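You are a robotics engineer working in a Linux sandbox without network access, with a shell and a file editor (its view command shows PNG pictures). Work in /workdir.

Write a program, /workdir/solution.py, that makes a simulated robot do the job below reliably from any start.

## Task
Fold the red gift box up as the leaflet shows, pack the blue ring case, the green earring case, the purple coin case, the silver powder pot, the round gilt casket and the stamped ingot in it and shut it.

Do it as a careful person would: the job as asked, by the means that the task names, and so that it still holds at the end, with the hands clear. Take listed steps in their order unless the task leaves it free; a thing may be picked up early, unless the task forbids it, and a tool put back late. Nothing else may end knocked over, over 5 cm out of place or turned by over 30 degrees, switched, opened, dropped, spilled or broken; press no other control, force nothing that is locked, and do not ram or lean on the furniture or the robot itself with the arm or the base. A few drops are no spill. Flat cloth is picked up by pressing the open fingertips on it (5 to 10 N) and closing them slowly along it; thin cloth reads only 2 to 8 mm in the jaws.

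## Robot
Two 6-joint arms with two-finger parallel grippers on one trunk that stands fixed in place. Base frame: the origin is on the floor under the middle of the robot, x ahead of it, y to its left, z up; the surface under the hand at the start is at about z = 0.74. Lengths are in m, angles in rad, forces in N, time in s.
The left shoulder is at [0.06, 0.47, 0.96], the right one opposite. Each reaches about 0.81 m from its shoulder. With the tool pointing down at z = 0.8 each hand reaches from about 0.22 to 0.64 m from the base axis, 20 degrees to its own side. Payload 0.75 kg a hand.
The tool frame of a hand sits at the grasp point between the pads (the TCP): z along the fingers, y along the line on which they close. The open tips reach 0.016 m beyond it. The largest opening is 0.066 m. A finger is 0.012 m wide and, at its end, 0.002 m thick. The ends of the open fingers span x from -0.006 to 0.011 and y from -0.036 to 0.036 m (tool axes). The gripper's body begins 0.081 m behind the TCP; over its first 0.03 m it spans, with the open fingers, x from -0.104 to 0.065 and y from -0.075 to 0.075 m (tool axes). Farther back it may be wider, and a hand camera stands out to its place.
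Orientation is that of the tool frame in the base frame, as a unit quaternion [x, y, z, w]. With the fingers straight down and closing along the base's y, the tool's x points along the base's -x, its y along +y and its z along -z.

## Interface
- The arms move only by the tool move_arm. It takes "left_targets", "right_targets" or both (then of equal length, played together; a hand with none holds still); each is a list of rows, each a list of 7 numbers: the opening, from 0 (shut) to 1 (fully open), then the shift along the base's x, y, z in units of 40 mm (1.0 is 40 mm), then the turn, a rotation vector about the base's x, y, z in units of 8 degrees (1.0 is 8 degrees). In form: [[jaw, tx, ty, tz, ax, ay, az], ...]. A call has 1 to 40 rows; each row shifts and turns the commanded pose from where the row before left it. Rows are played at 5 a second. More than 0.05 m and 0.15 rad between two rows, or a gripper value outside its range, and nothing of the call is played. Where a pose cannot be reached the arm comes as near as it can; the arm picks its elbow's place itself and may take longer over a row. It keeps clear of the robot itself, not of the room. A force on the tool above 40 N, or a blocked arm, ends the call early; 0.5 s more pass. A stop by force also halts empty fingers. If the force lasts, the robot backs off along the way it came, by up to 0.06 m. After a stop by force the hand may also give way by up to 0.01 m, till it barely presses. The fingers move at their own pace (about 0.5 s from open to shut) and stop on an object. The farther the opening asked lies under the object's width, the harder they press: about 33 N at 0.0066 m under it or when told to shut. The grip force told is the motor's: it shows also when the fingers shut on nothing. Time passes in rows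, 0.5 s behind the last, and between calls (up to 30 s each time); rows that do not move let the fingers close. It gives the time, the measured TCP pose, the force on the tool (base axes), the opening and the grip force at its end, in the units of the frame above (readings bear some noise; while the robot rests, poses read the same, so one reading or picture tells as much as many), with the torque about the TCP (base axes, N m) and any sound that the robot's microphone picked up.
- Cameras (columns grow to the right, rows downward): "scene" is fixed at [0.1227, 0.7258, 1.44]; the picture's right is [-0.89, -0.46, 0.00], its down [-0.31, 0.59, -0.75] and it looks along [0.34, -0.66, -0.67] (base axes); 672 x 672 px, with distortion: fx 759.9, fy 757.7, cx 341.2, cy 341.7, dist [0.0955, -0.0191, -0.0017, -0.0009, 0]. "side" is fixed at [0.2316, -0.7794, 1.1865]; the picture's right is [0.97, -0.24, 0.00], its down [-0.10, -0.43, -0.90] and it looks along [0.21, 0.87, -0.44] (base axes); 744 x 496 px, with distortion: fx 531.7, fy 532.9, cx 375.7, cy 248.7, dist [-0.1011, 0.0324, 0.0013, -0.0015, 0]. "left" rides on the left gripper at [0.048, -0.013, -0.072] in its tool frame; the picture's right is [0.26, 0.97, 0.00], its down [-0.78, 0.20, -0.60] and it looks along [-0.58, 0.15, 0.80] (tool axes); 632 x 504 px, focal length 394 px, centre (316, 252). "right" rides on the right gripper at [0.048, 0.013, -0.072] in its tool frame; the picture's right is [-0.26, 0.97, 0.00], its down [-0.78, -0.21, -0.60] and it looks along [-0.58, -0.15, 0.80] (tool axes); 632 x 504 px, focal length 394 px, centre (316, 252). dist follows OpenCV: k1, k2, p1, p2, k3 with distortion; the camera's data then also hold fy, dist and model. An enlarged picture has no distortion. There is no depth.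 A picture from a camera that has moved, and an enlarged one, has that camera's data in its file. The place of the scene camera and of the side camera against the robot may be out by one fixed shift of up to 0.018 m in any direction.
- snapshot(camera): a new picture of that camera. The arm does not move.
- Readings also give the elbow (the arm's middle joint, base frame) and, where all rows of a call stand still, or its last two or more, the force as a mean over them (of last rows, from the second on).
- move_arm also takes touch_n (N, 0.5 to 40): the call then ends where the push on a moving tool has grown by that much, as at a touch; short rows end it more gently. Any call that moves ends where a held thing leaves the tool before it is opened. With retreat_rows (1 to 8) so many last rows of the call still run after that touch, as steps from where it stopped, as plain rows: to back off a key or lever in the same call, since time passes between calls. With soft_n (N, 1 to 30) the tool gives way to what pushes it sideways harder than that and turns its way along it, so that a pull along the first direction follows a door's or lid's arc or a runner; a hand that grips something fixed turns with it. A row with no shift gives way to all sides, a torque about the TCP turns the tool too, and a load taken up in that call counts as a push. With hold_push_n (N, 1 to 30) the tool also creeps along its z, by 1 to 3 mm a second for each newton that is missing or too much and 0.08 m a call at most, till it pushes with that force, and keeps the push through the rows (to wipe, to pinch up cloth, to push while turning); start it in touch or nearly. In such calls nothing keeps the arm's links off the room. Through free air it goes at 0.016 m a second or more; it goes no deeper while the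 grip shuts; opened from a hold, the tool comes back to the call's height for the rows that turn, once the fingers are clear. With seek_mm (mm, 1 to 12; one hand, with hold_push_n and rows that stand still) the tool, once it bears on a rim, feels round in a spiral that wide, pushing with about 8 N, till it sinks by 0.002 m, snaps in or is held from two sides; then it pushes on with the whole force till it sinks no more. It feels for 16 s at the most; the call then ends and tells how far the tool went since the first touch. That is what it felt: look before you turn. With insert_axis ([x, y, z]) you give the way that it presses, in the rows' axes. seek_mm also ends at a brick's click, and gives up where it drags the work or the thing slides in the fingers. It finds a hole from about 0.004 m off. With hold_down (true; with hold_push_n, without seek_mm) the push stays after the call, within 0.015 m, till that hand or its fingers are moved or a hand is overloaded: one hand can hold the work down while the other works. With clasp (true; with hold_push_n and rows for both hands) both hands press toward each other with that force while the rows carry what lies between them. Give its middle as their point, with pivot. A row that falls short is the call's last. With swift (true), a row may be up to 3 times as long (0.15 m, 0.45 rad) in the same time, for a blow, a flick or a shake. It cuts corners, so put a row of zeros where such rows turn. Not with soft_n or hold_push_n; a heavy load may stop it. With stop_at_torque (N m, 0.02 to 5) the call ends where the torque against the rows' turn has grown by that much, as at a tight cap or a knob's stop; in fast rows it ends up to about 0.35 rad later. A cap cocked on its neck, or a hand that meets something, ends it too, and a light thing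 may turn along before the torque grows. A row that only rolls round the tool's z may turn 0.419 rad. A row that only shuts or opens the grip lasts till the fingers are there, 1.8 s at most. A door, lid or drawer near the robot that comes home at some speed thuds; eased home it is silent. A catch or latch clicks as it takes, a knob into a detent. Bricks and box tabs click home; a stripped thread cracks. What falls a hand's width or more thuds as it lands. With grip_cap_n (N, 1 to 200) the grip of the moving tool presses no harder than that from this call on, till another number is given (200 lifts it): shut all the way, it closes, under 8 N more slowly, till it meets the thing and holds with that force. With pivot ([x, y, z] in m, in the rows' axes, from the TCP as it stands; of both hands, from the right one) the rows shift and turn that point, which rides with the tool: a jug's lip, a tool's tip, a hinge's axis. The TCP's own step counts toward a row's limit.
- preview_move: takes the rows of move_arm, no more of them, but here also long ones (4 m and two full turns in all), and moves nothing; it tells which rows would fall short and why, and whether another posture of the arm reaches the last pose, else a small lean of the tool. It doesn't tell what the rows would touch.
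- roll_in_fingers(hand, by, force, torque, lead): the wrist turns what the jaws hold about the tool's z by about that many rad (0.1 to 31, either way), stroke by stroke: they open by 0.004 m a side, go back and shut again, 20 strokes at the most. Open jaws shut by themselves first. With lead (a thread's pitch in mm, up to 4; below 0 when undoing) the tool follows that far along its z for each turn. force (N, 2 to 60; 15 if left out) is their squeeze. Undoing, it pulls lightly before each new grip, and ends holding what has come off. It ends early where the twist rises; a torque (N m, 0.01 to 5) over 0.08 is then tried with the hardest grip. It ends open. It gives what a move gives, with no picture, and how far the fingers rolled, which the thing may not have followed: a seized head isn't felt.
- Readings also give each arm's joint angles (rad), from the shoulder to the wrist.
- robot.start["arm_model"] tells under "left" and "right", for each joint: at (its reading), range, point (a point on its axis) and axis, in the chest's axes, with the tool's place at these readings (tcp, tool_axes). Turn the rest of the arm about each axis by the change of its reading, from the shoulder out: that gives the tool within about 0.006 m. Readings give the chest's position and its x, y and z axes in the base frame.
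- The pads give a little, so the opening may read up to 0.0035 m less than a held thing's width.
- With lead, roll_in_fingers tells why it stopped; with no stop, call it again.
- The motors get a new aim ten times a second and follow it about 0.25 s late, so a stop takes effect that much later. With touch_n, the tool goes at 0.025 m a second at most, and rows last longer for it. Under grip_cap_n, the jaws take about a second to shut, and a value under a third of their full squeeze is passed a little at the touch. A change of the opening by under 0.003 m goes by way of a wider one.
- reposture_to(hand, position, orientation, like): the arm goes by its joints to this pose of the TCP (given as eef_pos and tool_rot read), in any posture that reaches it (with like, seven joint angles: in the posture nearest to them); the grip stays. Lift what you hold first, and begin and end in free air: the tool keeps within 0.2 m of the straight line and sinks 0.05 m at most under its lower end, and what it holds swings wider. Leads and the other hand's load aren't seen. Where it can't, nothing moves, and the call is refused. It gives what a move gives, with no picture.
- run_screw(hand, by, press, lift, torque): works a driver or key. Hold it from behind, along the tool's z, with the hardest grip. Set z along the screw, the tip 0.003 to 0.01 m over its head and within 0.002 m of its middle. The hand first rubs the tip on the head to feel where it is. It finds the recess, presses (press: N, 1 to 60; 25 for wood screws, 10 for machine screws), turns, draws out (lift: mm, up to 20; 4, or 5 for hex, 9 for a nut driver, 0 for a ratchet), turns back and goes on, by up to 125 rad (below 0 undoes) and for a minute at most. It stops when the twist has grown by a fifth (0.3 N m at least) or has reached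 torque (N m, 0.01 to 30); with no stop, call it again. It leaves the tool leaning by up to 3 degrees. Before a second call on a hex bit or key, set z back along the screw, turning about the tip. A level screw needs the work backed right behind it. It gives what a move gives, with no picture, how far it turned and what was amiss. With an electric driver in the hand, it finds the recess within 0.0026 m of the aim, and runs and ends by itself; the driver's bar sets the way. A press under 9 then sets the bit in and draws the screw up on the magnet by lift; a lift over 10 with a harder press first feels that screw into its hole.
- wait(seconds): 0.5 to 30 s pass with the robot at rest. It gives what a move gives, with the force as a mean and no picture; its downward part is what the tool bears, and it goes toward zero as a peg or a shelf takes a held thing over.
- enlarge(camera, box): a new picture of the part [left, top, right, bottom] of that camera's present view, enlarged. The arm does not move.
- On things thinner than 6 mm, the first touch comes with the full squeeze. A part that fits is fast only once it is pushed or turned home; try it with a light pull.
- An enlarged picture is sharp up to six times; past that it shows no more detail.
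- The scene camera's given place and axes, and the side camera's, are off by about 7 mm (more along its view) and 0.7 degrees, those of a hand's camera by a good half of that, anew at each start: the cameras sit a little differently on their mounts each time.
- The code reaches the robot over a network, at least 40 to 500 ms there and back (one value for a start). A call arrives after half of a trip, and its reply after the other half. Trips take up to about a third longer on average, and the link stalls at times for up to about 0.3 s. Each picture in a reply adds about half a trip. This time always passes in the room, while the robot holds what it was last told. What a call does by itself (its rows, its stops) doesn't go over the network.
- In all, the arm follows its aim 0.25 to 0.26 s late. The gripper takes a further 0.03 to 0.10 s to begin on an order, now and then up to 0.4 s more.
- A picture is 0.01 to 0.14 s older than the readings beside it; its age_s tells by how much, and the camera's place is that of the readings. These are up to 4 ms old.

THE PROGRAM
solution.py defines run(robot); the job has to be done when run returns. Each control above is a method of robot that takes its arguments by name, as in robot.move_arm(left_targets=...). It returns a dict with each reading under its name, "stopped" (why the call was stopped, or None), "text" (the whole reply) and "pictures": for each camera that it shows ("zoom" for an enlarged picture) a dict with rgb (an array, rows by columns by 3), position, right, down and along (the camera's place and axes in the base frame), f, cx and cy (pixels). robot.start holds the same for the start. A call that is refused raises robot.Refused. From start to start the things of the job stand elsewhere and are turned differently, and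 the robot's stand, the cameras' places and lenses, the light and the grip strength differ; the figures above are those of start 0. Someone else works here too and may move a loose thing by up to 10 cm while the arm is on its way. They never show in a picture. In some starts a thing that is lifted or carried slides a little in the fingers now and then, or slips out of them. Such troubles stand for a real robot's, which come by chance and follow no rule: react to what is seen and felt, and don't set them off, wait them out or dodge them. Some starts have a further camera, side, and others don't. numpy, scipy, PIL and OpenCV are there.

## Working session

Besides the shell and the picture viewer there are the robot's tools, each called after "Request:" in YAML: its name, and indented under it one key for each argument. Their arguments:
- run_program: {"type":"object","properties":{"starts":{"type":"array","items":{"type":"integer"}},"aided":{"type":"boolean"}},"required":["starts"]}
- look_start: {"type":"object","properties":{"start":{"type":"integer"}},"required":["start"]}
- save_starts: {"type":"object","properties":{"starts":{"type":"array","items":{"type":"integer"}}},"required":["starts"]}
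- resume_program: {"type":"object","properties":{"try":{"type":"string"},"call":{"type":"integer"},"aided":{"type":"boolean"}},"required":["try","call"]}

Start 0 reads:
t: 0.0
left_eef_pos: [0.3268, 0.1336, 0.9996]
left_tool_rot: [0.001, 1.0, 0.005, -0.004]
left_contact_force: [0.1, 0.5, -0.3]
left_wrist_torque: [0.05, 0.0, 0.03]
left_opening: 0.0661
left_finger_force: 0.1
left_joint angles: [0.901, 0.258, 0.0, 1.431, 0.0, 1.468, 0.897]
left_elbow: [0.1427, 0.3635, 1.2359]
right_eef_pos: [0.3326, -0.116, 0.9892]
right_tool_rot: [-0.003, 1.0, -0.006, -0.004]
right_contact_force: [0.8, 0.6, -0.4]
right_wrist_torque: [0.03, -0.03, -0.02]
right_opening: 0.0659
right_finger_force: 0.1
right_joint angles: [0.915, 0.325, 0.0, 1.368, 0.0, 1.464, 0.909]
right_elbow: [0.155, -0.352, 1.223]
chest position: [-0.0001, -0.0001, 0.9599]
chest axes: [[1.0, 0.0, 0.0], [0.0, 1.0, 0.0], [0.0, 0.0, 1.0]]
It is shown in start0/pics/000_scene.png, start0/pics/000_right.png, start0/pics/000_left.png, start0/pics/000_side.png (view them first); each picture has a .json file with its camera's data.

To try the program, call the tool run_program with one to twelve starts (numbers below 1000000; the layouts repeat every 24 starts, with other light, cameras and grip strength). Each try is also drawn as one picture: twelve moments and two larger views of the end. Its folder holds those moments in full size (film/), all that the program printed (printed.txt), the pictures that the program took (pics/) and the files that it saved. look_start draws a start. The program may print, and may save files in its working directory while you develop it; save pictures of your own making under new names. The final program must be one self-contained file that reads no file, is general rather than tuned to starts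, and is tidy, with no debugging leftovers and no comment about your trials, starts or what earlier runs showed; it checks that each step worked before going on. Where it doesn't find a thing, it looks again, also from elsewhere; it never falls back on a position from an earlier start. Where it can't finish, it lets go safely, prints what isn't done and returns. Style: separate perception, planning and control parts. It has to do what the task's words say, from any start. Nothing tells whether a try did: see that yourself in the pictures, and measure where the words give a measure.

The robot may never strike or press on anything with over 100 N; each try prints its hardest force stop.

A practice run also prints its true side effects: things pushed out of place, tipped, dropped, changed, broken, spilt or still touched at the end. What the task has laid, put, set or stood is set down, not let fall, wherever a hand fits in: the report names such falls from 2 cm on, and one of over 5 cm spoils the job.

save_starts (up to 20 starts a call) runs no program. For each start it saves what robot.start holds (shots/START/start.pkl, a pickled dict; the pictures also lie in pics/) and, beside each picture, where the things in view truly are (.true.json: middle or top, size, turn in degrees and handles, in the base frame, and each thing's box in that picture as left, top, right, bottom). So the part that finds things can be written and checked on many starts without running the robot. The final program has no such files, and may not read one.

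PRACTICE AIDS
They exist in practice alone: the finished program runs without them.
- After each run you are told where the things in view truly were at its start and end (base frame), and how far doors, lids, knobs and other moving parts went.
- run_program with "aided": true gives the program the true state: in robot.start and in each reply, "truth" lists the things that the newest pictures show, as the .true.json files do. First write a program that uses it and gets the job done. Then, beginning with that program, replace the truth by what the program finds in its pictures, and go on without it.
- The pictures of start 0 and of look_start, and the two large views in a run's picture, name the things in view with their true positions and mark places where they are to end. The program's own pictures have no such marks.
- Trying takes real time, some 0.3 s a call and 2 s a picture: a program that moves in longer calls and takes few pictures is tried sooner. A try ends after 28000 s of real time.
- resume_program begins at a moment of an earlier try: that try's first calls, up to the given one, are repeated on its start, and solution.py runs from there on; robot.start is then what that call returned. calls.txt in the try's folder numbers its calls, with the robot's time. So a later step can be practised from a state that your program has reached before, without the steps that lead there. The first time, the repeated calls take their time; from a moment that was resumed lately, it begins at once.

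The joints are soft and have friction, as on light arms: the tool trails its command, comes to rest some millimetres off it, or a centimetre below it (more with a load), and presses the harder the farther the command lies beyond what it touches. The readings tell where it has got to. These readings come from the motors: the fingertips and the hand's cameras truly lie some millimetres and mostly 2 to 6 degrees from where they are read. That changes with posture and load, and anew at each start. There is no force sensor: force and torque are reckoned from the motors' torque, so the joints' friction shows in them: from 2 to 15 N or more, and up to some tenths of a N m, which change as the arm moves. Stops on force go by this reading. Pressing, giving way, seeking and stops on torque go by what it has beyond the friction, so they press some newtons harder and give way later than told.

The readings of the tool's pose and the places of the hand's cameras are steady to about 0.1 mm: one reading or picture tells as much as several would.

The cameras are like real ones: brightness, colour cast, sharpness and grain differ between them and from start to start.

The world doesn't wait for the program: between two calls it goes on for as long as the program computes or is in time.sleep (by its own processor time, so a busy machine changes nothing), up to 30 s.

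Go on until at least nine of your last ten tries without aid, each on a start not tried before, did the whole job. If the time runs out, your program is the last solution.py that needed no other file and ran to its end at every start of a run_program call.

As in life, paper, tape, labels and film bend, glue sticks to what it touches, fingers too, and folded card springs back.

```bash
cd /workdir; ls -laR . | head -50; cat start0/pics/*.json; nproc; free -g; python3 -V
```

```text
.:
total 16
drwxr-xr-x  4 agent agent 4096 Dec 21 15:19 .
drwxr-xr-x 22 root  root  4096 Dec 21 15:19 ..
drwxr-xr-x  2 agent agent 4096 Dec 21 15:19 pics
drwxr-xr-x  3 agent agent 4096 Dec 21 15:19 start0

./pics:
total 8
drwxr-xr-x 2 agent agent 4096 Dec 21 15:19 .
drwxr-xr-x 4 agent agent 4096 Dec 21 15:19 ..

./start0:
total 12
drwxr-xr-x 3 agent agent 4096 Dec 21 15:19 .
drwxr-xr-x 4 agent agent 4096 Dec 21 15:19 ..
drwxr-xr-x 2 agent agent 4096 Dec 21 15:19 pics

./start0/pics:
total 1816
drwxr-xr-x 2 agent agent   4096 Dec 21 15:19 .
drwxr-xr-x 3 agent agent   4096 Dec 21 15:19 ..
-rw-r--r-- 1 agent agent    198 Jan  1  1970 000_left.json
-rw-r--r-- 1 agent agent 372538 Jan  1  1970 000_left.png
-rw-r--r-- 1 agent agent    199 Jan  1  1970 000_right.json
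-rw-r--r-- 1 agent agent 387403 Jan  1  1970 000_right.png
-rw-r--r-- 1 agent agent    276 Jan  1  1970 000_scene.json
-rw-r--r-- 1 agent agent 598401 Jan  1  1970 000_scene.png
-rw-r--r-- 1 agent agent    278 Jan  1  1970 000_side.json
-rw-r--r-- 1 agent agent 468741 Jan  1  1970 000_side.png
{"position": [0.2794, 0.1197, 1.0721], "right": [-0.2539, 0.9671, 0.0129], "down": [0.7821, 0.1974, 0.5911], "along": [0.5691, 0.1602, -0.8065], "f": 393.8, "cx": 316.0, "cy": 252.0, "age_s": 0.031}{"position": [0.2849, -0.103, 1.0614], "right": [0.2515, 0.9677, -0.015], "down": [0.7822, -0.1941, 0.5921], "along": [0.5701, -0.1607, -0.8058], "f": 393.8, "cx": 316.0, "cy": 252.0, "age_s": 0.036}{"position": [0.1227, 0.7258, 1.44], "right": [-0.887, -0.4617, 0.0], "down": [-0.3077, 0.5911, -0.7456], "along": [0.3443, -0.6614, -0.6664], "f": 759.9, "cx": 341.2, "cy": 341.7, "fy": 757.7, "dist": [0.0955, -0.0191, -0.0017, -0.0009, 0], "model": "radial", "age_s": 0.036}{"position": [0.2316, -0.7794, 1.1865], "right": [0.9717, -0.2364, 0.0], "down": [-0.1039, -0.4271, -0.8982], "along": [0.2123, 0.8728, -0.4396], "f": 531.7, "cx": 375.7, "cy": 248.7, "fy": 532.9, "dist": [-0.1011, 0.0324, 0.0013, -0.0015, 0], "model": "radial", "age_s": 0.038}2
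               total        used        free      shared  buff/cache   available
Mem:               3           0           3           0           0           3
Swap:              0           0           0
Python 3.13.15
```

View /workdir/start0/pics/000_scene.png

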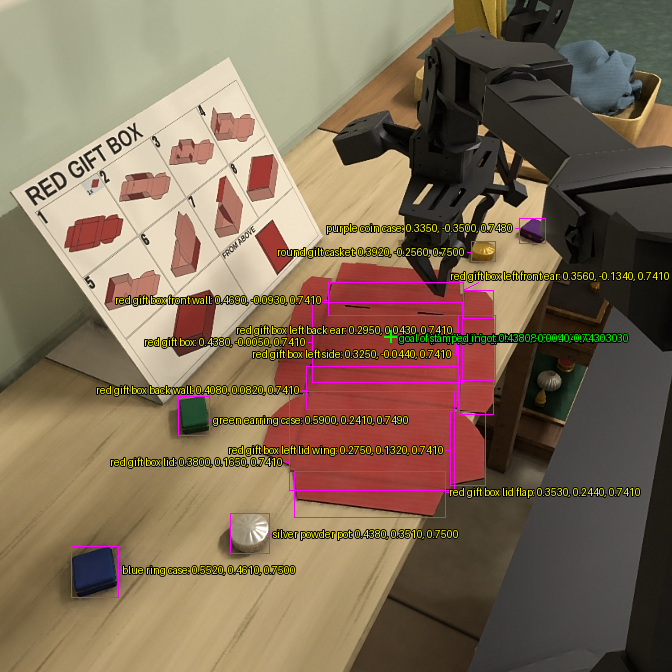

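View /workdir/start0/pics/000_right.png

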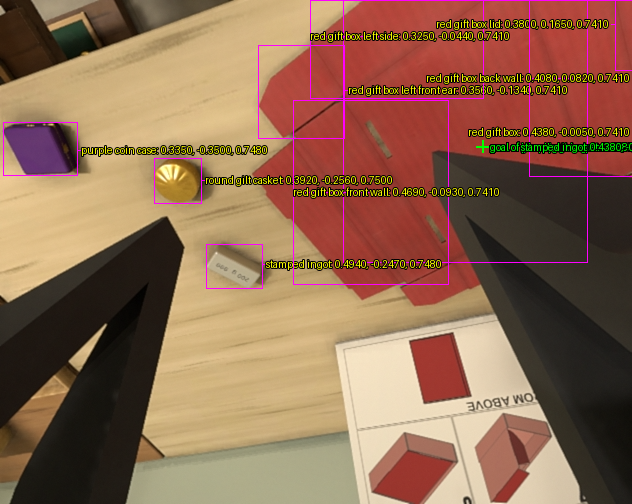

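View /workdir/start0/pics/000_left.png

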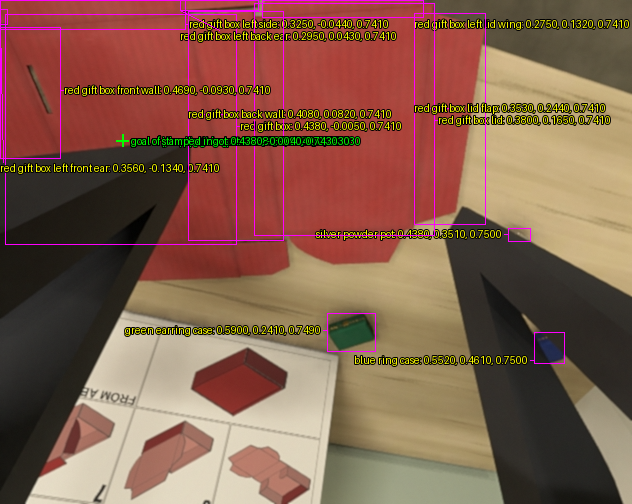

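View /workdir/start0/pics/000_side.png

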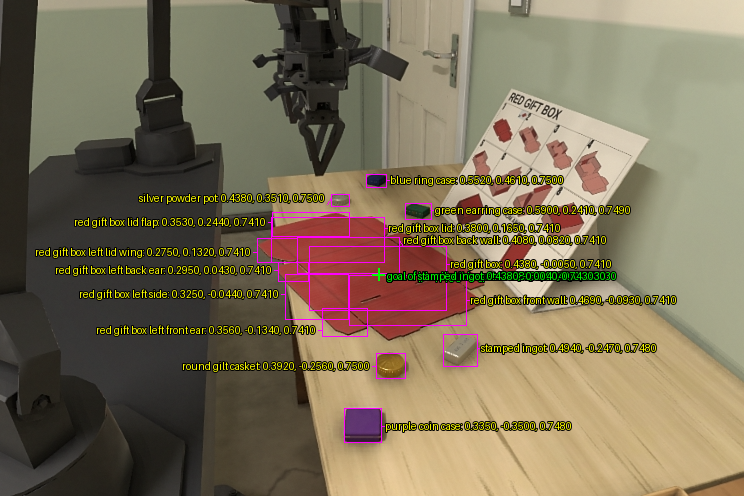

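Request:
save_starts:
  starts: [0,1,2,3,4,5,6,7,8,9,10,11,12,13,14,15,16,17,18,19]

```text
shots/0: start.pkl, pics/000_scene.true.json, pics/000_right.true.json, pics/000_left.true.json, pics/000_side.true.json
shots/1: start.pkl, pics/000_scene.true.json, pics/000_right.true.json, pics/000_left.true.json, pics/000_side.true.json
shots/2: start.pkl, pics/000_scene.true.json, pics/000_right.true.json, pics/000_left.true.json, pics/000_side.true.json
shots/3: start.pkl, pics/000_scene.true.json, pics/000_right.true.json, pics/000_left.true.json, pics/000_side.true.json
shots/4: start.pkl, pics/000_scene.true.json, pics/000_right.true.json, pics/000_left.true.json, pics/000_side.true.json
shots/5: start.pkl, pics/000_scene.true.json, pics/000_right.true.json, pics/000_left.true.json, pics/000_side.true.json
shots/6: start.pkl, pics/000_scene.true.json, pics/000_right.true.json, pics/000_left.true.json, pics/000_side.true.json
shots/7: start.pkl, pics/000_scene.true.json, pics/000_right.true.json, pics/000_left.true.json, pics/000_side.true.json
shots/8: start.pkl, pics/000_scene.true.json, pics/000_right.true.json, pics/000_left.true.json, pics/000_side.true.json
shots/9: start.pkl, pics/000_scene.true.json, pics/000_right.true.json, pics/000_left.true.json, pics/000_side.true.json
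shots/10: start.pkl, pics/000_scene.true.json, pics/000_right.true.json, pics/000_left.true.json, pics/000_side.true.json
shots/11: start.pkl, pics/000_scene.true.json, pics/000_right.true.json, pics/000_left.true.json, pics/000_side.true.json
shots/12: start.pkl, pics/000_scene.true.json, pics/000_right.true.json, pics/000_left.true.json, pics/000_side.true.json
shots/13: start.pkl, pics/000_scene.true.json, pics/000_right.true.json, pics/000_left.true.json, pics/000_side.true.json
shots/14: start.pkl, pics/000_scene.true.json, pics/000_right.true.json, pics/000_left.true.json, pics/000_side.true.json
shots/15: start.pkl, pics/000_scene.true.json, pics/000_right.true.json, pics/000_left.true.json, pics/000_side.true.json
shots/16: start.pkl, pics/000_scene.true.json, pics/000_right.true.json, pics/000_left.true.json, pics/000_side.true.json
shots/17: start.pkl, pics/000_scene.true.json, pics/000_right.true.json, pics/000_left.true.json, pics/000_side.true.json
shots/18: start.pkl, pics/000_scene.true.json, pics/000_right.true.json, pics/000_left.true.json, pics/000_side.true.json
shots/19: start.pkl, pics/000_scene.true.json, pics/000_right.true.json, pics/000_left.true.json, pics/000_side.true.json
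```

Request:
save_starts:
  starts: [20,21,22,23,24,25,26,27,28,29,30,31,32,33,34,35,36,37,38,39]

```text
shots/20: start.pkl, pics/000_scene.true.json, pics/000_right.true.json, pics/000_left.true.json, pics/000_side.true.json
shots/21: start.pkl, pics/000_scene.true.json, pics/000_right.true.json, pics/000_left.true.json, pics/000_side.true.json
shots/22: start.pkl, pics/000_scene.true.json, pics/000_right.true.json, pics/000_left.true.json, pics/000_side.true.json
shots/23: start.pkl, pics/000_scene.true.json, pics/000_right.true.json, pics/000_left.true.json, pics/000_side.true.json
shots/24: start.pkl, pics/000_scene.true.json, pics/000_right.true.json, pics/000_left.true.json, pics/000_side.true.json
shots/25: start.pkl, pics/000_scene.true.json, pics/000_right.true.json, pics/000_left.true.json, pics/000_side.true.json
shots/26: start.pkl, pics/000_scene.true.json, pics/000_right.true.json, pics/000_left.true.json, pics/000_side.true.json
shots/27: start.pkl, pics/000_scene.true.json, pics/000_right.true.json, pics/000_left.true.json, pics/000_side.true.json
shots/28: start.pkl, pics/000_scene.true.json, pics/000_right.true.json, pics/000_left.true.json, pics/000_side.true.json
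shots/29: start.pkl, pics/000_scene.true.json, pics/000_right.true.json, pics/000_left.true.json, pics/000_side.true.json
shots/30: start.pkl, pics/000_scene.true.json, pics/000_right.true.json, pics/000_left.true.json, pics/000_side.true.json
shots/31: start.pkl, pics/000_scene.true.json, pics/000_right.true.json, pics/000_left.true.json, pics/000_side.true.json
shots/32: start.pkl, pics/000_scene.true.json, pics/000_right.true.json, pics/000_left.true.json, pics/000_side.true.json
shots/33: start.pkl, pics/000_scene.true.json, pics/000_right.true.json, pics/000_left.true.json, pics/000_side.true.json
shots/34: start.pkl, pics/000_scene.true.json, pics/000_right.true.json, pics/000_left.true.json, pics/000_side.true.json
shots/35: start.pkl, pics/000_scene.true.json, pics/000_right.true.json, pics/000_left.true.json, pics/000_side.true.json
shots/36: start.pkl, pics/000_scene.true.json, pics/000_right.true.json, pics/000_left.true.json, pics/000_side.true.json
shots/37: start.pkl, pics/000_scene.true.json, pics/000_right.true.json, pics/000_left.true.json, pics/000_side.true.json
shots/38: start.pkl, pics/000_scene.true.json, pics/000_right.true.json, pics/000_left.true.json, pics/000_side.true.json
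shots/39: start.pkl, pics/000_scene.true.json, pics/000_right.true.json, pics/000_left.true.json, pics/000_side.true.json
```

```bash
cd /workdir; ls shots/0 shots/0/pics; python3 -c "
import pickle,json
s=pickle.load(open('shots/0/start.pkl','rb'))
for k,v in s.items():
    if k=='pictures':
        for c,p in v.items(): print(c,{a:(b if a!='rgb' else b.shape) for a,b in p.items()})
    else: print(k,':',v)
"; cat shots/0/pics/000_scene.true.json; pip list 2>/dev/null
```

```text
shots/0:
pics
start.pkl

shots/0/pics:
000_left.json
000_left.png
000_left.true.json
000_right.json
000_right.png
000_right.true.json
000_scene.json
000_scene.png
000_scene.true.json
000_side.json
000_side.png
000_side.true.json
stopped : None
text : t: 0.0
left_eef_pos: [0.3268, 0.1336, 0.9996]
left_tool_rot: [0.001, 1.0, 0.005, -0.004]
left_contact_force: [0.1, 0.5, -0.3]
left_wrist_torque: [0.05, 0.0, 0.03]
left_opening: 0.0661
left_finger_force: 0.1
left_joint angles: [0.901, 0.258, 0.0, 1.431, 0.0, 1.468, 0.897]
left_elbow: [0.1427, 0.3635, 1.2359]
right_eef_pos: [0.3326, -0.116, 0.9892]
right_tool_rot: [-0.003, 1.0, -0.006, -0.004]
right_contact_force: [0.8, 0.6, -0.4]
right_wrist_torque: [0.03, -0.03, -0.02]
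right_opening: 0.0659
right_finger_force: 0.1
right_joint angles: [0.915, 0.325, 0.0, 1.368, 0.0, 1.464, 0.909]
right_elbow: [0.155, -0.352, 1.223]
chest position: [-0.0001, -0.0001, 0.9599]
chest axes: [[1.0, 0.0, 0.0], [0.0, 1.0, 0.0], [0.0, 0.0, 1.0]]
t : 0.0
left_eef_pos : [0.3268, 0.1336, 0.9996]
left_tool_rot : [0.001, 1.0, 0.005, -0.004]
left_contact_force : [0.1, 0.5, -0.3]
left_wrist_torque : [0.05, 0.0, 0.03]
left_opening : 0.0661
left_finger_force : 0.1
left_joint angles : [0.901, 0.258, 0.0, 1.431, 0.0, 1.468, 0.897]
left_elbow : [0.1427, 0.3635, 1.2359]
right_eef_pos : [0.3326, -0.116, 0.9892]
right_tool_rot : [-0.003, 1.0, -0.006, -0.004]
right_contact_force : [0.8, 0.6, -0.4]
right_wrist_torque : [0.03, -0.03, -0.02]
right_opening : 0.0659
right_finger_force : 0.1
right_joint angles : [0.915, 0.325, 0.0, 1.368, 0.0, 1.464, 0.909]
right_elbow : [0.155, -0.352, 1.223]
chest position : [-0.0001, -0.0001, 0.9599]
chest axes : [[1.0, 0.0, 0.0], [0.0, 1.0, 0.0], [0.0, 0.0, 1.0]]
scene {'position': array([0.1227, 0.7258, 1.44  ]), 'right': array([-0.887 , -0.4617,  0.    ]), 'down': array([-0.3077,  0.5911, -0.7456]), 'along': array([ 0.3443, -0.6614, -0.6664]), 'f': 759.9, 'cx': 341.2, 'cy': 341.7, 'fy': 757.7, 'dist': array([ 0.0955, -0.0191, -0.0017, -0.0009,  0.    ]), 'model': 'radial', 'age_s': 0.036, 'rgb': (672, 672, 3)}
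right {'position': array([ 0.2849, -0.103 ,  1.0614]), 'right': array([ 0.2515,  0.9677, -0.015 ]), 'down': array([ 0.7822, -0.1941,  0.5921]), 'along': array([ 0.5701, -0.1607, -0.8058]), 'f': 393.8, 'cx': 316.0, 'cy': 252.0, 'age_s': 0.036, 'rgb': (504, 632, 3)}
left {'position': array([0.2794, 0.1197, 1.0721]), 'right': array([-0.2539,  0.9671,  0.0129]), 'down': array([0.7821, 0.1974, 0.5911]), 'along': array([ 0.5691,  0.1602, -0.8065]), 'f': 393.8, 'cx': 316.0, 'cy': 252.0, 'age_s': 0.031, 'rgb': (504, 632, 3)}
side {'position': array([ 0.2316, -0.7794,  1.1865]), 'right': array([ 0.9717, -0.2364,  0.    ]), 'down': array([-0.1039, -0.4271, -0.8982]), 'along': array([ 0.2123,  0.8728, -0.4396]), 'f': 531.7, 'cx': 375.7, 'cy': 248.7, 'fy': 532.9, 'dist': array([-0.1011,  0.0324,  0.0013, -0.0015,  0.    ]), 'model': 'radial', 'age_s': 0.038, 'rgb': (496, 744, 3)}
arm_model : {'left': {'at': [0.90007, 0.25848, 0.0, 1.4303, 0.0007, 1.46782, 0.89692], 'range': [[-3.05433, 3.05433], [-1.81514, 1.22173], [0.0, 0.0], [0.03491, 3.10669], [-3.05433, 3.05433], [-1.8326, 2.19911], [-3.05433, 3.05433]], 'point': [[0.06, 0.47, -0.048], [0.06, 0.47, 0.0], [0.06, 0.47, 0.0], [0.1434, 0.3648, 0.2748], [0.2669, 0.2092, 0.2513], [0.3286, 0.1314, 0.2395], [0.3276, 0.1326, 0.1348]], 'axis': [[0.0, 0.0, -1.0], [0.7834, 0.6215, 0.0], [0.0, 0.0, 0.0], [0.7834, 0.6215, 0.0], [-0.6172, 0.778, 0.1177], [0.7834, 0.6216, -0.0008], [0.0099, -0.0112, 0.9999]], 'slides': [False, False, False, False, False, False, False], 'tcp': [0.3267, 0.1337, 0.0398], 'tool_axes': [[-1.0, 0.0023, 0.0091], [0.0024, 0.9999, 0.0112], [-0.0091, 0.0112, -0.9999]]}, 'right': {'at': [0.91473, 0.32481, 0.0, 1.36816, -0.00035, 1.46451, 0.90949], 'range': [[-3.05433, 3.05433], [-1.81514, 1.22173], [0.0, 0.0], [0.03491,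 3.10669], [-3.05433, 3.05433], [-1.8326, 2.19911], [-3.05433, 3.05433]], 'point': [[0.06, -0.47, -0.0481], [0.06, -0.47, 0.0], [0.06, -0.47, 0.0], [0.1528, -0.3494, 0.2653], [0.2739, -0.1921, 0.2409], [0.3344, -0.1135, 0.2288], [0.3335, -0.1148, 0.124]], 'axis': [[0.0, 0.0, 1.0], [-0.7924, 0.6099, 0.0], [0.0, 0.0, 0.0], [-0.7924, 0.6099, 0.0], [0.6054, 0.7865, -0.1218], [-0.7925, 0.6099, -0.0004], [-0.0093, -0.0128, -0.9999]], 'slides': [False, False, False, False, False, False, False], 'tcp': [0.3327, -0.116, 0.029], 'tool_axes': [[-1.0, -0.0045, 0.0086], [-0.0046, 0.9999, -0.0127], [-0.0085, -0.0128, -0.9999]]}}
{"time_s": 0.0, "things": [{"name": "red gift box", "centre": [0.438, -0.005, 0.741], "size": [0.193, 0.138, 0.003], "yaw": 19.0, "tilt": 0, "foot_top_z": [0.74, 0.743], "box": [312, 302, 462, 382]}, {"name": "blue ring case", "centre": [0.552, 0.461, 0.75], "size": [0.038, 0.038, 0.02], "yaw": 47.0, "tilt": 0, "foot_top_z": [0.74, 0.76], "box": [71, 546, 118, 597]}, {"name": "red gift box inside", "top": [0.438, -0.004, 0.743], "size": [0.166, 0.101], "yaw": 19.0}, {"name": "green earring case", "centre": [0.59, 0.241, 0.749], "size": [0.046, 0.032, 0.018], "yaw": -49.0, "tilt": 0, "foot_top_z": [0.74, 0.758], "box": [178, 396, 209, 435]}, {"name": "purple coin case", "centre": [0.335, -0.35, 0.748], "size": [0.04, 0.04, 0.016], "yaw": 166.0, "tilt": 0, "foot_top_z": [0.74, 0.756], "box": [519, 218, 545, 243]}, {"name": "silver powder pot", "centre": [0.438, 0.351, 0.75], "size": [0.04, 0.04, 0.02], "yaw": -133.0, "tilt": 0, "foot_top_z": [0.74, 0.76], "box": [230, 513, 269, 553]}, {"name": "round gilt casket", "centre": [0.392, -0.256, 0.75], "size": [0.037, 0.037, 0.02], "yaw": -58.0, "tilt": 0, "foot_top_z": [0.74, 0.76], "box": [471, 241, 495, 261]}, {"name":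 "stamped ingot", "centre": [0.494, -0.247, 0.748], "size": [0.05, 0.024, 0.016], "yaw": -142.0, "tilt": 0, "foot_top_z": [0.74, 0.756]}, {"name": "red gift box left front ear", "centre": [0.356, -0.134, 0.741], "handles": [[0.372, -0.153, 0.741]], "moves": "turns", "axis": [-0.95, -0.33, 0.0], "pivot": [0.346, -0.107, 0.741], "now": -0.0, "shut_open": [90.0, 0.0], "box": [463, 290, 493, 318]}, {"name": "red gift box left side", "centre": [0.325, -0.044, 0.741], "moves": "turns", "axis": [-0.33, 0.95, 0.0], "pivot": [0.347, -0.037, 0.741], "now": 0.0, "shut_open": [90.0, 0.0], "box": [458, 315, 495, 385]}, {"name": "red gift box left lid wing", "centre": [0.275, 0.132, 0.741], "handles": [[0.259, 0.138, 0.741]], "moves": "turns", "axis": [-0.33, 0.95, 0.0], "pivot": [0.293, 0.135, 0.741], "now": 0.0, "shut_open": [90.0, 0.0], "box": [450, 411, 485, 485]}, {"name": "red gift box lid", "centre": [0.38, 0.165, 0.741], "moves": "turns", "axis": [0.95, 0.33, 0.0], "pivot": [0.401, 0.105, 0.741], "now": -0.0, "shut_open": [90.0, 0.0], "box": [289, 391, 454, 490]}, {"name": "red gift box left back ear", "centre": [0.295, 0.043, 0.741], "handles": [[0.297, 0.065, 0.741]], "moves": "turns", "axis": [0.95, 0.33, 0.0], "pivot": [0.303, 0.018, 0.741], "now": 0.0, "shut_open": [90.0, 0.0], "box": [459, 380, 493, 414]}, {"name": "red gift box back wall", "centre": [0.408, 0.082, 0.741], "moves": "turns", "axis": [0.95, 0.33, 0.0], "pivot": [0.416, 0.06, 0.741], "now": -0.0, "shut_open": [90.0, 0.0], "box": [306, 366, 458, 409]}, {"name": "red gift box lid flap", "centre": [0.353, 0.244, 0.741], "handles": [[0.349, 0.255, 0.741]], "moves": "turns", "axis": [0.95, 0.33, 0.0], "pivot": [0.359, 0.226, 0.741], "now": 0.0, "shut_open": [90.0, 0.0], "box": [294, 471, 445, 517]}, {"name": "red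 gift box front wall", "centre": [0.469, -0.093, 0.741], "moves": "turns", "axis": [-0.95, -0.33, 0.0], "pivot": [0.461, -0.071, 0.741], "now": -0.0, "shut_open": [90.0, 0.0], "box": [328, 282, 463, 315]}]}
```

```bash
cd /workdir; python3 -c "
import json,glob
import numpy as np
for s in range(40):
    d={}
    for f in glob.glob(f'shots/{s}/pics/*.true.json'):
        for t in json.load(open(f))['things']: d[t['name']]=t
    b=d['red gift box']
    print(s,b['centre'],b['size'],b['yaw'],d.get('red gift box inside',{}).get('size'),len(d), [(k.split()[0],v['centre'][:2],v['size']) for k,v in d.items() if not k.startswith('red gift')])
"
python3 -c "
import json,glob
for s in [0,1]:
  d={}
  for f in glob.glob(f'/workdir/shots/{s}/pics/*.true.json'):
        for t in json.load(open(f))['things']: d[t['name']]=t
  for k,v in d.items(): print(v)
"; python3 -c "import scipy,cv2,numpy,PIL;print(scipy.__version__,cv2.__version__,numpy.__version__)"; python3 -c "import matplotlib"; python3 -c "import mujoco"
```

```text
0 [0.438, -0.005, 0.741] [0.193, 0.138, 0.003] 19.0 [0.166, 0.101] 16 [('blue', [0.552, 0.461], [0.038, 0.038, 0.02]), ('green', [0.59, 0.241], [0.046, 0.032, 0.018]), ('purple', [0.335, -0.35], [0.04, 0.04, 0.016]), ('silver', [0.438, 0.351], [0.04, 0.04, 0.02]), ('round', [0.392, -0.256], [0.037, 0.037, 0.02]), ('stamped', [0.494, -0.247], [0.05, 0.024, 0.016])]
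1 [0.475, 0.004, 0.741] [0.193, 0.138, 0.003] -6.0 [0.166, 0.101] 16 [('blue', [0.583, 0.388], [0.038, 0.038, 0.02]), ('green', [0.32, 0.223], [0.046, 0.032, 0.018]), ('purple', [0.568, -0.333], [0.04, 0.04, 0.016]), ('silver', [0.431, 0.338], [0.04, 0.04, 0.02]), ('round', [0.379, -0.24], [0.037, 0.037, 0.02]), ('stamped', [0.368, -0.331], [0.05, 0.024, 0.016])]
2 [0.425, 0.047, 0.741] [0.193, 0.138, 0.003] -24.0 [0.166, 0.101] 16 [('blue', [0.467, 0.39], [0.038, 0.038, 0.02]), ('green', [0.371, 0.373], [0.046, 0.032, 0.018]), ('purple', [0.479, -0.193], [0.04, 0.04, 0.016]), ('silver', [0.451, 0.467], [0.04, 0.04, 0.02]), ('round', [0.547, -0.199], [0.037, 0.037, 0.02]), ('stamped', [0.36, -0.398], [0.05, 0.024, 0.016])]
3 [0.447, -0.121, 0.741] [0.193, 0.138, 0.003] -11.0 [0.166, 0.101] 16 [('blue', [0.544, 0.217], [0.038, 0.038, 0.02]), ('green', [0.403, 0.402], [0.046, 0.032, 0.018]), ('purple', [0.437, -0.362], [0.04, 0.04, 0.016]), ('silver', [0.365, 0.329], [0.04, 0.04, 0.02]), ('round', [0.416, -0.472], [0.037, 0.037, 0.02]), ('stamped', [0.536, -0.367], [0.05, 0.024, 0.016])]
4 [0.447, -0.114, 0.741] [0.193, 0.138, 0.003] 13.0 [0.166, 0.101] 16 [('blue', [0.497, 0.233], [0.038, 0.038, 0.02]), ('green', [0.581, 0.237], [0.046, 0.032, 0.018]), ('purple', [0.474, -0.474], [0.04, 0.04, 0.016]), ('silver', [0.379, 0.29], [0.04, 0.04, 0.02]), ('round', [0.482, -0.402], [0.037, 0.037, 0.02]), ('stamped', [0.305, -0.223], [0.05, 0.024, 0.016])]
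5 [0.456, -0.042, 0.741] [0.193, 0.138, 0.003] 3.0 [0.166, 0.101] 16 [('blue', [0.622, 0.405], [0.038, 0.038, 0.02]), ('green', [0.334, 0.342], [0.046, 0.032, 0.018]), ('purple', [0.418, -0.273], [0.04, 0.04, 0.016]), ('silver', [0.409, 0.334], [0.04, 0.04, 0.02]), ('round', [0.585, -0.263], [0.037, 0.037, 0.02]), ('stamped', [0.425, -0.357], [0.05, 0.024, 0.016])]
6 [0.455, -0.005, 0.741] [0.193, 0.138, 0.003] 2.0 [0.166, 0.101] 16 [('blue', [0.34, 0.334], [0.038, 0.038, 0.02]), ('green', [0.563, 0.363], [0.046, 0.032, 0.018]), ('purple', [0.408, -0.257], [0.04, 0.04, 0.016]), ('silver', [0.446, 0.339], [0.04, 0.04, 0.02]), ('round', [0.56, -0.212], [0.037, 0.037, 0.02]), ('stamped', [0.506, -0.301], [0.05, 0.024, 0.016])]
7 [0.461, -0.071, 0.741] [0.193, 0.138, 0.003] 20.0 [0.166, 0.101] 16 [('blue', [0.376, 0.277], [0.038, 0.038, 0.02]), ('green', [0.388, 0.411], [0.046, 0.032, 0.018]), ('purple', [0.389, -0.418], [0.04, 0.04, 0.016]), ('silver', [0.541, 0.375], [0.04, 0.04, 0.02]), ('round', [0.318, -0.286], [0.037, 0.037, 0.02]), ('stamped', [0.638, -0.411], [0.05, 0.024, 0.016])]
8 [0.455, 0.085, 0.741] [0.193, 0.138, 0.003] 25.0 [0.166, 0.101] 16 [('blue', [0.509, 0.388], [0.038, 0.038, 0.02]), ('green', [0.402, 0.513], [0.046, 0.032, 0.018]), ('purple', [0.525, -0.331], [0.04, 0.04, 0.016]), ('silver', [0.634, 0.44], [0.04, 0.04, 0.02]), ('round', [0.432, -0.143], [0.037, 0.037, 0.02]), ('stamped', [0.528, -0.183], [0.05, 0.024, 0.016])]
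9 [0.419, -0.042, 0.741] [0.193, 0.138, 0.003] 7.0 [0.166, 0.101] 16 [('blue', [0.664, 0.365], [0.038, 0.038, 0.02]), ('green', [0.483, 0.416], [0.046, 0.032, 0.018]), ('purple', [0.399, -0.418], [0.04, 0.04, 0.016]), ('silver', [0.416, 0.374], [0.04, 0.04, 0.02]), ('round', [0.571, -0.289], [0.037, 0.037, 0.02]), ('stamped', [0.46, -0.252], [0.05, 0.024, 0.016])]
10 [0.429, -0.106, 0.741] [0.193, 0.138, 0.003] -8.0 [0.166, 0.101] 16 [('blue', [0.502, 0.432], [0.038, 0.038, 0.02]), ('green', [0.588, 0.188], [0.046, 0.032, 0.018]), ('purple', [0.424, -0.429], [0.04, 0.04, 0.016]), ('silver', [0.426, 0.251], [0.04, 0.04, 0.02]), ('round', [0.608, -0.276], [0.037, 0.037, 0.02]), ('stamped', [0.428, -0.325], [0.05, 0.024, 0.016])]
11 [0.479, 0.035, 0.741] [0.193, 0.138, 0.003] 2.0 [0.166, 0.101] 16 [('blue', [0.543, 0.421], [0.038, 0.038, 0.02]), ('green', [0.443, 0.375], [0.046, 0.032, 0.018]), ('purple', [0.382, -0.201], [0.04, 0.04, 0.016]), ('silver', [0.368, 0.362], [0.04, 0.04, 0.02]), ('round', [0.684, -0.359], [0.037, 0.037, 0.02]), ('stamped', [0.461, -0.312], [0.05, 0.024, 0.016])]
12 [0.473, -0.032, 0.741] [0.193, 0.138, 0.003] 22.0 [0.166, 0.101] 16 [('blue', [0.464, 0.315], [0.038, 0.038, 0.02]), ('green', [0.541, 0.275], [0.046, 0.032, 0.018]), ('purple', [0.419, -0.428], [0.04, 0.04, 0.016]), ('silver', [0.645, 0.268], [0.04, 0.04, 0.02]), ('round', [0.344, -0.389], [0.037, 0.037, 0.02]), ('stamped', [0.548, -0.419], [0.05, 0.024, 0.016])]
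13 [0.467, -0.121, 0.741] [0.193, 0.138, 0.003] 14.0 [0.166, 0.101] 16 [('blue', [0.341, 0.211], [0.038, 0.038, 0.02]), ('green', [0.434, 0.375], [0.046, 0.032, 0.018]), ('purple', [0.633, -0.394], [0.04, 0.04, 0.016]), ('silver', [0.606, 0.201], [0.04, 0.04, 0.02]), ('round', [0.707, -0.326], [0.037, 0.037, 0.02]), ('stamped', [0.459, -0.385], [0.05, 0.024, 0.016])]
14 [0.454, -0.03, 0.741] [0.193, 0.138, 0.003] -10.0 [0.166, 0.101] 16 [('blue', [0.497, 0.305], [0.038, 0.038, 0.02]), ('green', [0.351, 0.311], [0.046, 0.032, 0.018]), ('purple', [0.348, -0.316], [0.04, 0.04, 0.016]), ('silver', [0.464, 0.44], [0.04, 0.04, 0.02]), ('round', [0.504, -0.465], [0.037, 0.037, 0.02]), ('stamped', [0.451, -0.264], [0.05, 0.024, 0.016])]
15 [0.455, -0.056, 0.741] [0.193, 0.138, 0.003] 7.0 [0.166, 0.101] 16 [('blue', [0.408, 0.312], [0.038, 0.038, 0.02]), ('green', [0.582, 0.318], [0.046, 0.032, 0.018]), ('purple', [0.587, -0.371], [0.04, 0.04, 0.016]), ('silver', [0.501, 0.351], [0.04, 0.04, 0.02]), ('round', [0.34, -0.392], [0.037, 0.037, 0.02]), ('stamped', [0.43, -0.294], [0.05, 0.024, 0.016])]
16 [0.433, -0.053, 0.741] [0.193, 0.138, 0.003] 17.0 [0.166, 0.101] 16 [('blue', [0.522, 0.227], [0.038, 0.038, 0.02]), ('green', [0.627, 0.278], [0.046, 0.032, 0.018]), ('purple', [0.571, -0.369], [0.04, 0.04, 0.016]), ('silver', [0.357, 0.407], [0.04, 0.04, 0.02]), ('round', [0.404, -0.293], [0.037, 0.037, 0.02]), ('stamped', [0.558, -0.293], [0.05, 0.024, 0.016])]
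17 [0.425, -0.102, 0.741] [0.193, 0.138, 0.003] -8.0 [0.166, 0.101] 16 [('blue', [0.431, 0.284], [0.038, 0.038, 0.02]), ('green', [0.482, 0.399], [0.046, 0.032, 0.018]), ('purple', [0.339, -0.318], [0.04, 0.04, 0.016]), ('silver', [0.527, 0.249], [0.04, 0.04, 0.02]), ('round', [0.405, -0.377], [0.037, 0.037, 0.02]), ('stamped', [0.481, -0.408], [0.05, 0.024, 0.016])]
18 [0.467, -0.01, 0.741] [0.193, 0.138, 0.003] 10.0 [0.166, 0.101] 16 [('blue', [0.455, 0.425], [0.038, 0.038, 0.02]), ('green', [0.65, 0.311], [0.046, 0.032, 0.018]), ('purple', [0.362, -0.252], [0.04, 0.04, 0.016]), ('silver', [0.438, 0.342], [0.04, 0.04, 0.02]), ('round', [0.55, -0.301], [0.037, 0.037, 0.02]), ('stamped', [0.416, -0.344], [0.05, 0.024, 0.016])]
19 [0.431, -0.095, 0.741] [0.193, 0.138, 0.003] 25.0 [0.166, 0.101] 16 [('blue', [0.543, 0.297], [0.038, 0.038, 0.02]), ('green', [0.526, 0.193], [0.046, 0.032, 0.018]), ('purple', [0.688, -0.431], [0.04, 0.04, 0.016]), ('silver', [0.361, 0.365], [0.04, 0.04, 0.02]), ('round', [0.602, -0.34], [0.037, 0.037, 0.02]), ('stamped', [0.455, -0.355], [0.05, 0.024, 0.016])]
20 [0.45, -0.073, 0.741] [0.193, 0.138, 0.003] -2.0 [0.166, 0.101] 16 [('blue', [0.611, 0.303], [0.038, 0.038, 0.02]), ('green', [0.445, 0.317], [0.046, 0.032, 0.018]), ('purple', [0.368, -0.409], [0.04, 0.04, 0.016]), ('silver', [0.395, 0.393], [0.04, 0.04, 0.02]), ('round', [0.665, -0.326], [0.037, 0.037, 0.02]), ('stamped', [0.497, -0.338], [0.05, 0.024, 0.016])]
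{'name': 'red gift box', 'centre': [0.438, -0.005, 0.741], 'size': [0.193, 0.138, 0.003], 'yaw': 19.0, 'tilt': 0, 'foot_top_z': [0.74, 0.743], 'box': [5, 14, 236, 244]}
{'name': 'blue ring case', 'centre': [0.552, 0.461, 0.75], 'size': [0.038, 0.038, 0.02], 'yaw': 47.0, 'tilt': 0, 'foot_top_z': [0.74, 0.76], 'box': [534, 332, 564, 363]}
{'name': 'red gift box inside', 'top': [0.438, -0.004, 0.743], 'size': [0.166, 0.101], 'yaw': 19.0}
{'name': 'green earring case', 'centre': [0.59, 0.241, 0.749], 'size': [0.046, 0.032, 0.018], 'yaw': -49.0, 'tilt': 0, 'foot_top_z': [0.74, 0.758], 'box': [327, 313, 375, 351]}
{'name': 'purple coin case', 'centre': [0.335, -0.35, 0.748], 'size': [0.04, 0.04, 0.016], 'yaw': 166.0, 'tilt': 0, 'foot_top_z': [0.74, 0.756]}
{'name': 'silver powder pot', 'centre': [0.438, 0.351, 0.75], 'size': [0.04, 0.04, 0.02], 'yaw': -133.0, 'tilt': 0, 'foot_top_z': [0.74, 0.76], 'box': [508, 228, 530, 241]}
{'name': 'round gilt casket', 'centre': [0.392, -0.256, 0.75], 'size': [0.037, 0.037, 0.02], 'yaw': -58.0, 'tilt': 0, 'foot_top_z': [0.74, 0.76]}
{'name': 'stamped ingot', 'centre': [0.494, -0.247, 0.748], 'size': [0.05, 0.024, 0.016], 'yaw': -142.0, 'tilt': 0, 'foot_top_z': [0.74, 0.756]}
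{'name': 'red gift box left front ear', 'centre': [0.356, -0.134, 0.741], 'handles': [[0.372, -0.153, 0.741]], 'moves': 'turns', 'axis': [-0.95, -0.33, 0.0], 'pivot': [0.346, -0.107, 0.741], 'now': -0.0, 'shut_open': [90.0, 0.0], 'box': [0, 9, 7, 24]}
{'name': 'red gift box left side', 'centre': [0.325, -0.044, 0.741], 'moves': 'turns', 'axis': [-0.33, 0.95, 0.0], 'pivot': [0.347, -0.037, 0.741], 'now': 0.0, 'shut_open': [90.0, 0.0], 'box': [0, 0, 185, 29]}
{'name': 'red gift box left lid wing', 'centre': [0.275, 0.132, 0.741], 'handles': [[0.259, 0.138, 0.741]], 'moves': 'turns', 'axis': [-0.33, 0.95, 0.0], 'pivot': [0.293, 0.135, 0.741], 'now': 0.0, 'shut_open': [90.0, 0.0], 'box': [262, 0, 423, 17]}
{'name': 'red gift box lid', 'centre': [0.38, 0.165, 0.741], 'moves': 'turns', 'axis': [0.95, 0.33, 0.0], 'pivot': [0.401, 0.105, 0.741], 'now': -0.0, 'shut_open': [90.0, 0.0], 'box': [254, 3, 434, 235]}
{'name': 'red gift box left back ear', 'centre': [0.295, 0.043, 0.741], 'handles': [[0.297, 0.065, 0.741]], 'moves': 'turns', 'axis': [0.95, 0.33, 0.0], 'pivot': [0.303, 0.018, 0.741], 'now': 0.0, 'shut_open': [90.0, 0.0], 'box': [180, 0, 258, 10]}
{'name': 'red gift box back wall', 'centre': [0.408, 0.082, 0.741], 'moves': 'turns', 'axis': [0.95, 0.33, 0.0], 'pivot': [0.416, 0.06, 0.741], 'now': -0.0, 'shut_open': [90.0, 0.0], 'box': [188, 11, 283, 240]}
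{'name': 'red gift box lid flap', 'centre': [0.353, 0.244, 0.741], 'handles': [[0.349, 0.255, 0.741]], 'moves': 'turns', 'axis': [0.95, 0.33, 0.0], 'pivot': [0.359, 0.226, 0.741], 'now': 0.0, 'shut_open': [90.0, 0.0], 'box': [414, 13, 485, 224]}
{'name': 'red gift box front wall', 'centre': [0.469, -0.093, 0.741], 'moves': 'turns', 'axis': [-0.95, -0.33, 0.0], 'pivot': [0.461, -0.071, 0.741], 'now': -0.0, 'shut_open': [90.0, 0.0], 'box': [0, 27, 60, 158]}
{'name': 'red gift box', 'centre': [0.475, 0.004, 0.741], 'size': [0.193, 0.138, 0.003], 'yaw': -6.0, 'tilt': 0, 'foot_top_z': [0.74, 0.743], 'box': [72, 28, 235, 245]}
{'name': 'blue ring case', 'centre': [0.583, 0.388, 0.75], 'size': [0.038, 0.038, 0.02], 'yaw': -68.0, 'tilt': 0, 'foot_top_z': [0.74, 0.76], 'box': [438, 280, 446, 309]}
{'name': 'red gift box inside', 'top': [0.475, 0.006, 0.743], 'size': [0.166, 0.101], 'yaw': -6.0}
{'name': 'green earring case', 'centre': [0.32, 0.223, 0.749], 'size': [0.046, 0.032, 0.018], 'yaw': 86.0, 'tilt': 0, 'foot_top_z': [0.74, 0.758], 'box': [374, 14, 440, 72]}
{'name': 'purple coin case', 'centre': [0.568, -0.333, 0.748], 'size': [0.04, 0.04, 0.016], 'yaw': 163.0, 'tilt': 0, 'foot_top_z': [0.74, 0.756]}
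{'name': 'silver powder pot', 'centre': [0.431, 0.338, 0.75], 'size': [0.04, 0.04, 0.02], 'yaw': -172.0, 'tilt': 0, 'foot_top_z': [0.74, 0.76], 'box': [451, 164, 493, 204]}
{'name': 'round gilt casket', 'centre': [0.379, -0.24, 0.75], 'size': [0.037, 0.037, 0.02], 'yaw': 47.0, 'tilt': 0, 'foot_top_z': [0.74, 0.76]}
{'name': 'stamped ingot', 'centre': [0.368, -0.331, 0.748], 'size': [0.05, 0.024, 0.016], 'yaw': 59.0, 'tilt': 0, 'foot_top_z': [0.74, 0.756]}
{'name': 'red gift box inner wall', 'centre': [0.46, -0.141, 0.741], 'handles': [[0.459, -0.156, 0.741]], 'moves': 'turns', 'axis': [-0.99, 0.1, 0.0], 'pivot': [0.462, -0.118, 0.741], 'now': -0.0, 'shut_open': [90.0, 0.0], 'box': [0, 9, 20, 154]}
{'name': 'red gift box left front ear', 'centre': [0.346, -0.078, 0.741], 'handles': [[0.353, -0.102, 0.741]], 'moves': 'turns', 'axis': [-0.99, 0.1, 0.0], 'pivot': [0.348, -0.049, 0.741], 'now': -0.0, 'shut_open': [90.0, 0.0], 'box': [0, 0, 76, 27]}
{'name': 'red gift box wall top', 'centre': [0.463, -0.115, 0.741], 'moves': 'turns', 'axis': [-0.99, 0.1, 0.0], 'pivot': [0.463, -0.111, 0.741], 'now': -0.0, 'shut_open': [90.0, 0.0], 'box': [1, 9, 27, 152]}
{'name': 'red gift box front wall', 'centre': [0.465, -0.088, 0.741], 'moves': 'turns', 'axis': [-0.99, 0.1, 0.0], 'pivot': [0.468, -0.065, 0.741], 'now': -0.0, 'shut_open': [90.0, 0.0], 'box': [8, 6, 76, 152]}
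{'name': 'red gift box left back ear', 'centre': [0.365, 0.108, 0.741], 'handles': [[0.376, 0.127, 0.741]], 'moves': 'turns', 'axis': [0.99, -0.1, 0.0], 'pivot': [0.361, 0.082, 0.741], 'now': 0.0, 'shut_open': [90.0, 0.0], 'box': [232, 29, 299, 98]}
{'name': 'red gift box left lid wing', 'centre': [0.384, 0.197, 0.741], 'handles': [[0.372, 0.21, 0.741]], 'moves': 'turns', 'axis': [0.1, 0.99, 0.0], 'pivot': [0.401, 0.193, 0.741], 'now': 0.0, 'shut_open': [90.0, 0.0], 'box': [290, 80, 403, 143]}
{'name': 'red gift box left side', 'centre': [0.355, 0.016, 0.741], 'moves': 'turns', 'axis': [0.1, 0.99, 0.0], 'pivot': [0.379, 0.014, 0.741], 'now': 0.0, 'shut_open': [90.0, 0.0], 'box': [75, 0, 243, 83]}
{'name': 'red gift box back wall', 'centre': [0.484, 0.097, 0.741], 'moves': 'turns', 'axis': [0.99, -0.1, 0.0], 'pivot': [0.482, 0.073, 0.741], 'now': -0.0, 'shut_open': [90.0, 0.0], 'box': [203, 84, 286, 255]}
1.16.1 4.12.0 2.3.5Traceback (most recent call last):
  File "<string>", line 9, in <module>
    print(s,b['centre'],b['size'],b['yaw'],d.get('red gift box inside',{}).get('size'),len(d), [(k.split()[0],v['centre'][:2],v['size']) for k,v in d.items() if not k.startswith('red gift')])
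                                                                                                                              ~^^^^^^^^
KeyError: 'size'
Traceback (most recent call last):
  File "<string>", line 1, in <module>
    import matplotlib
ModuleNotFoundError: No module named 'matplotlib'
```

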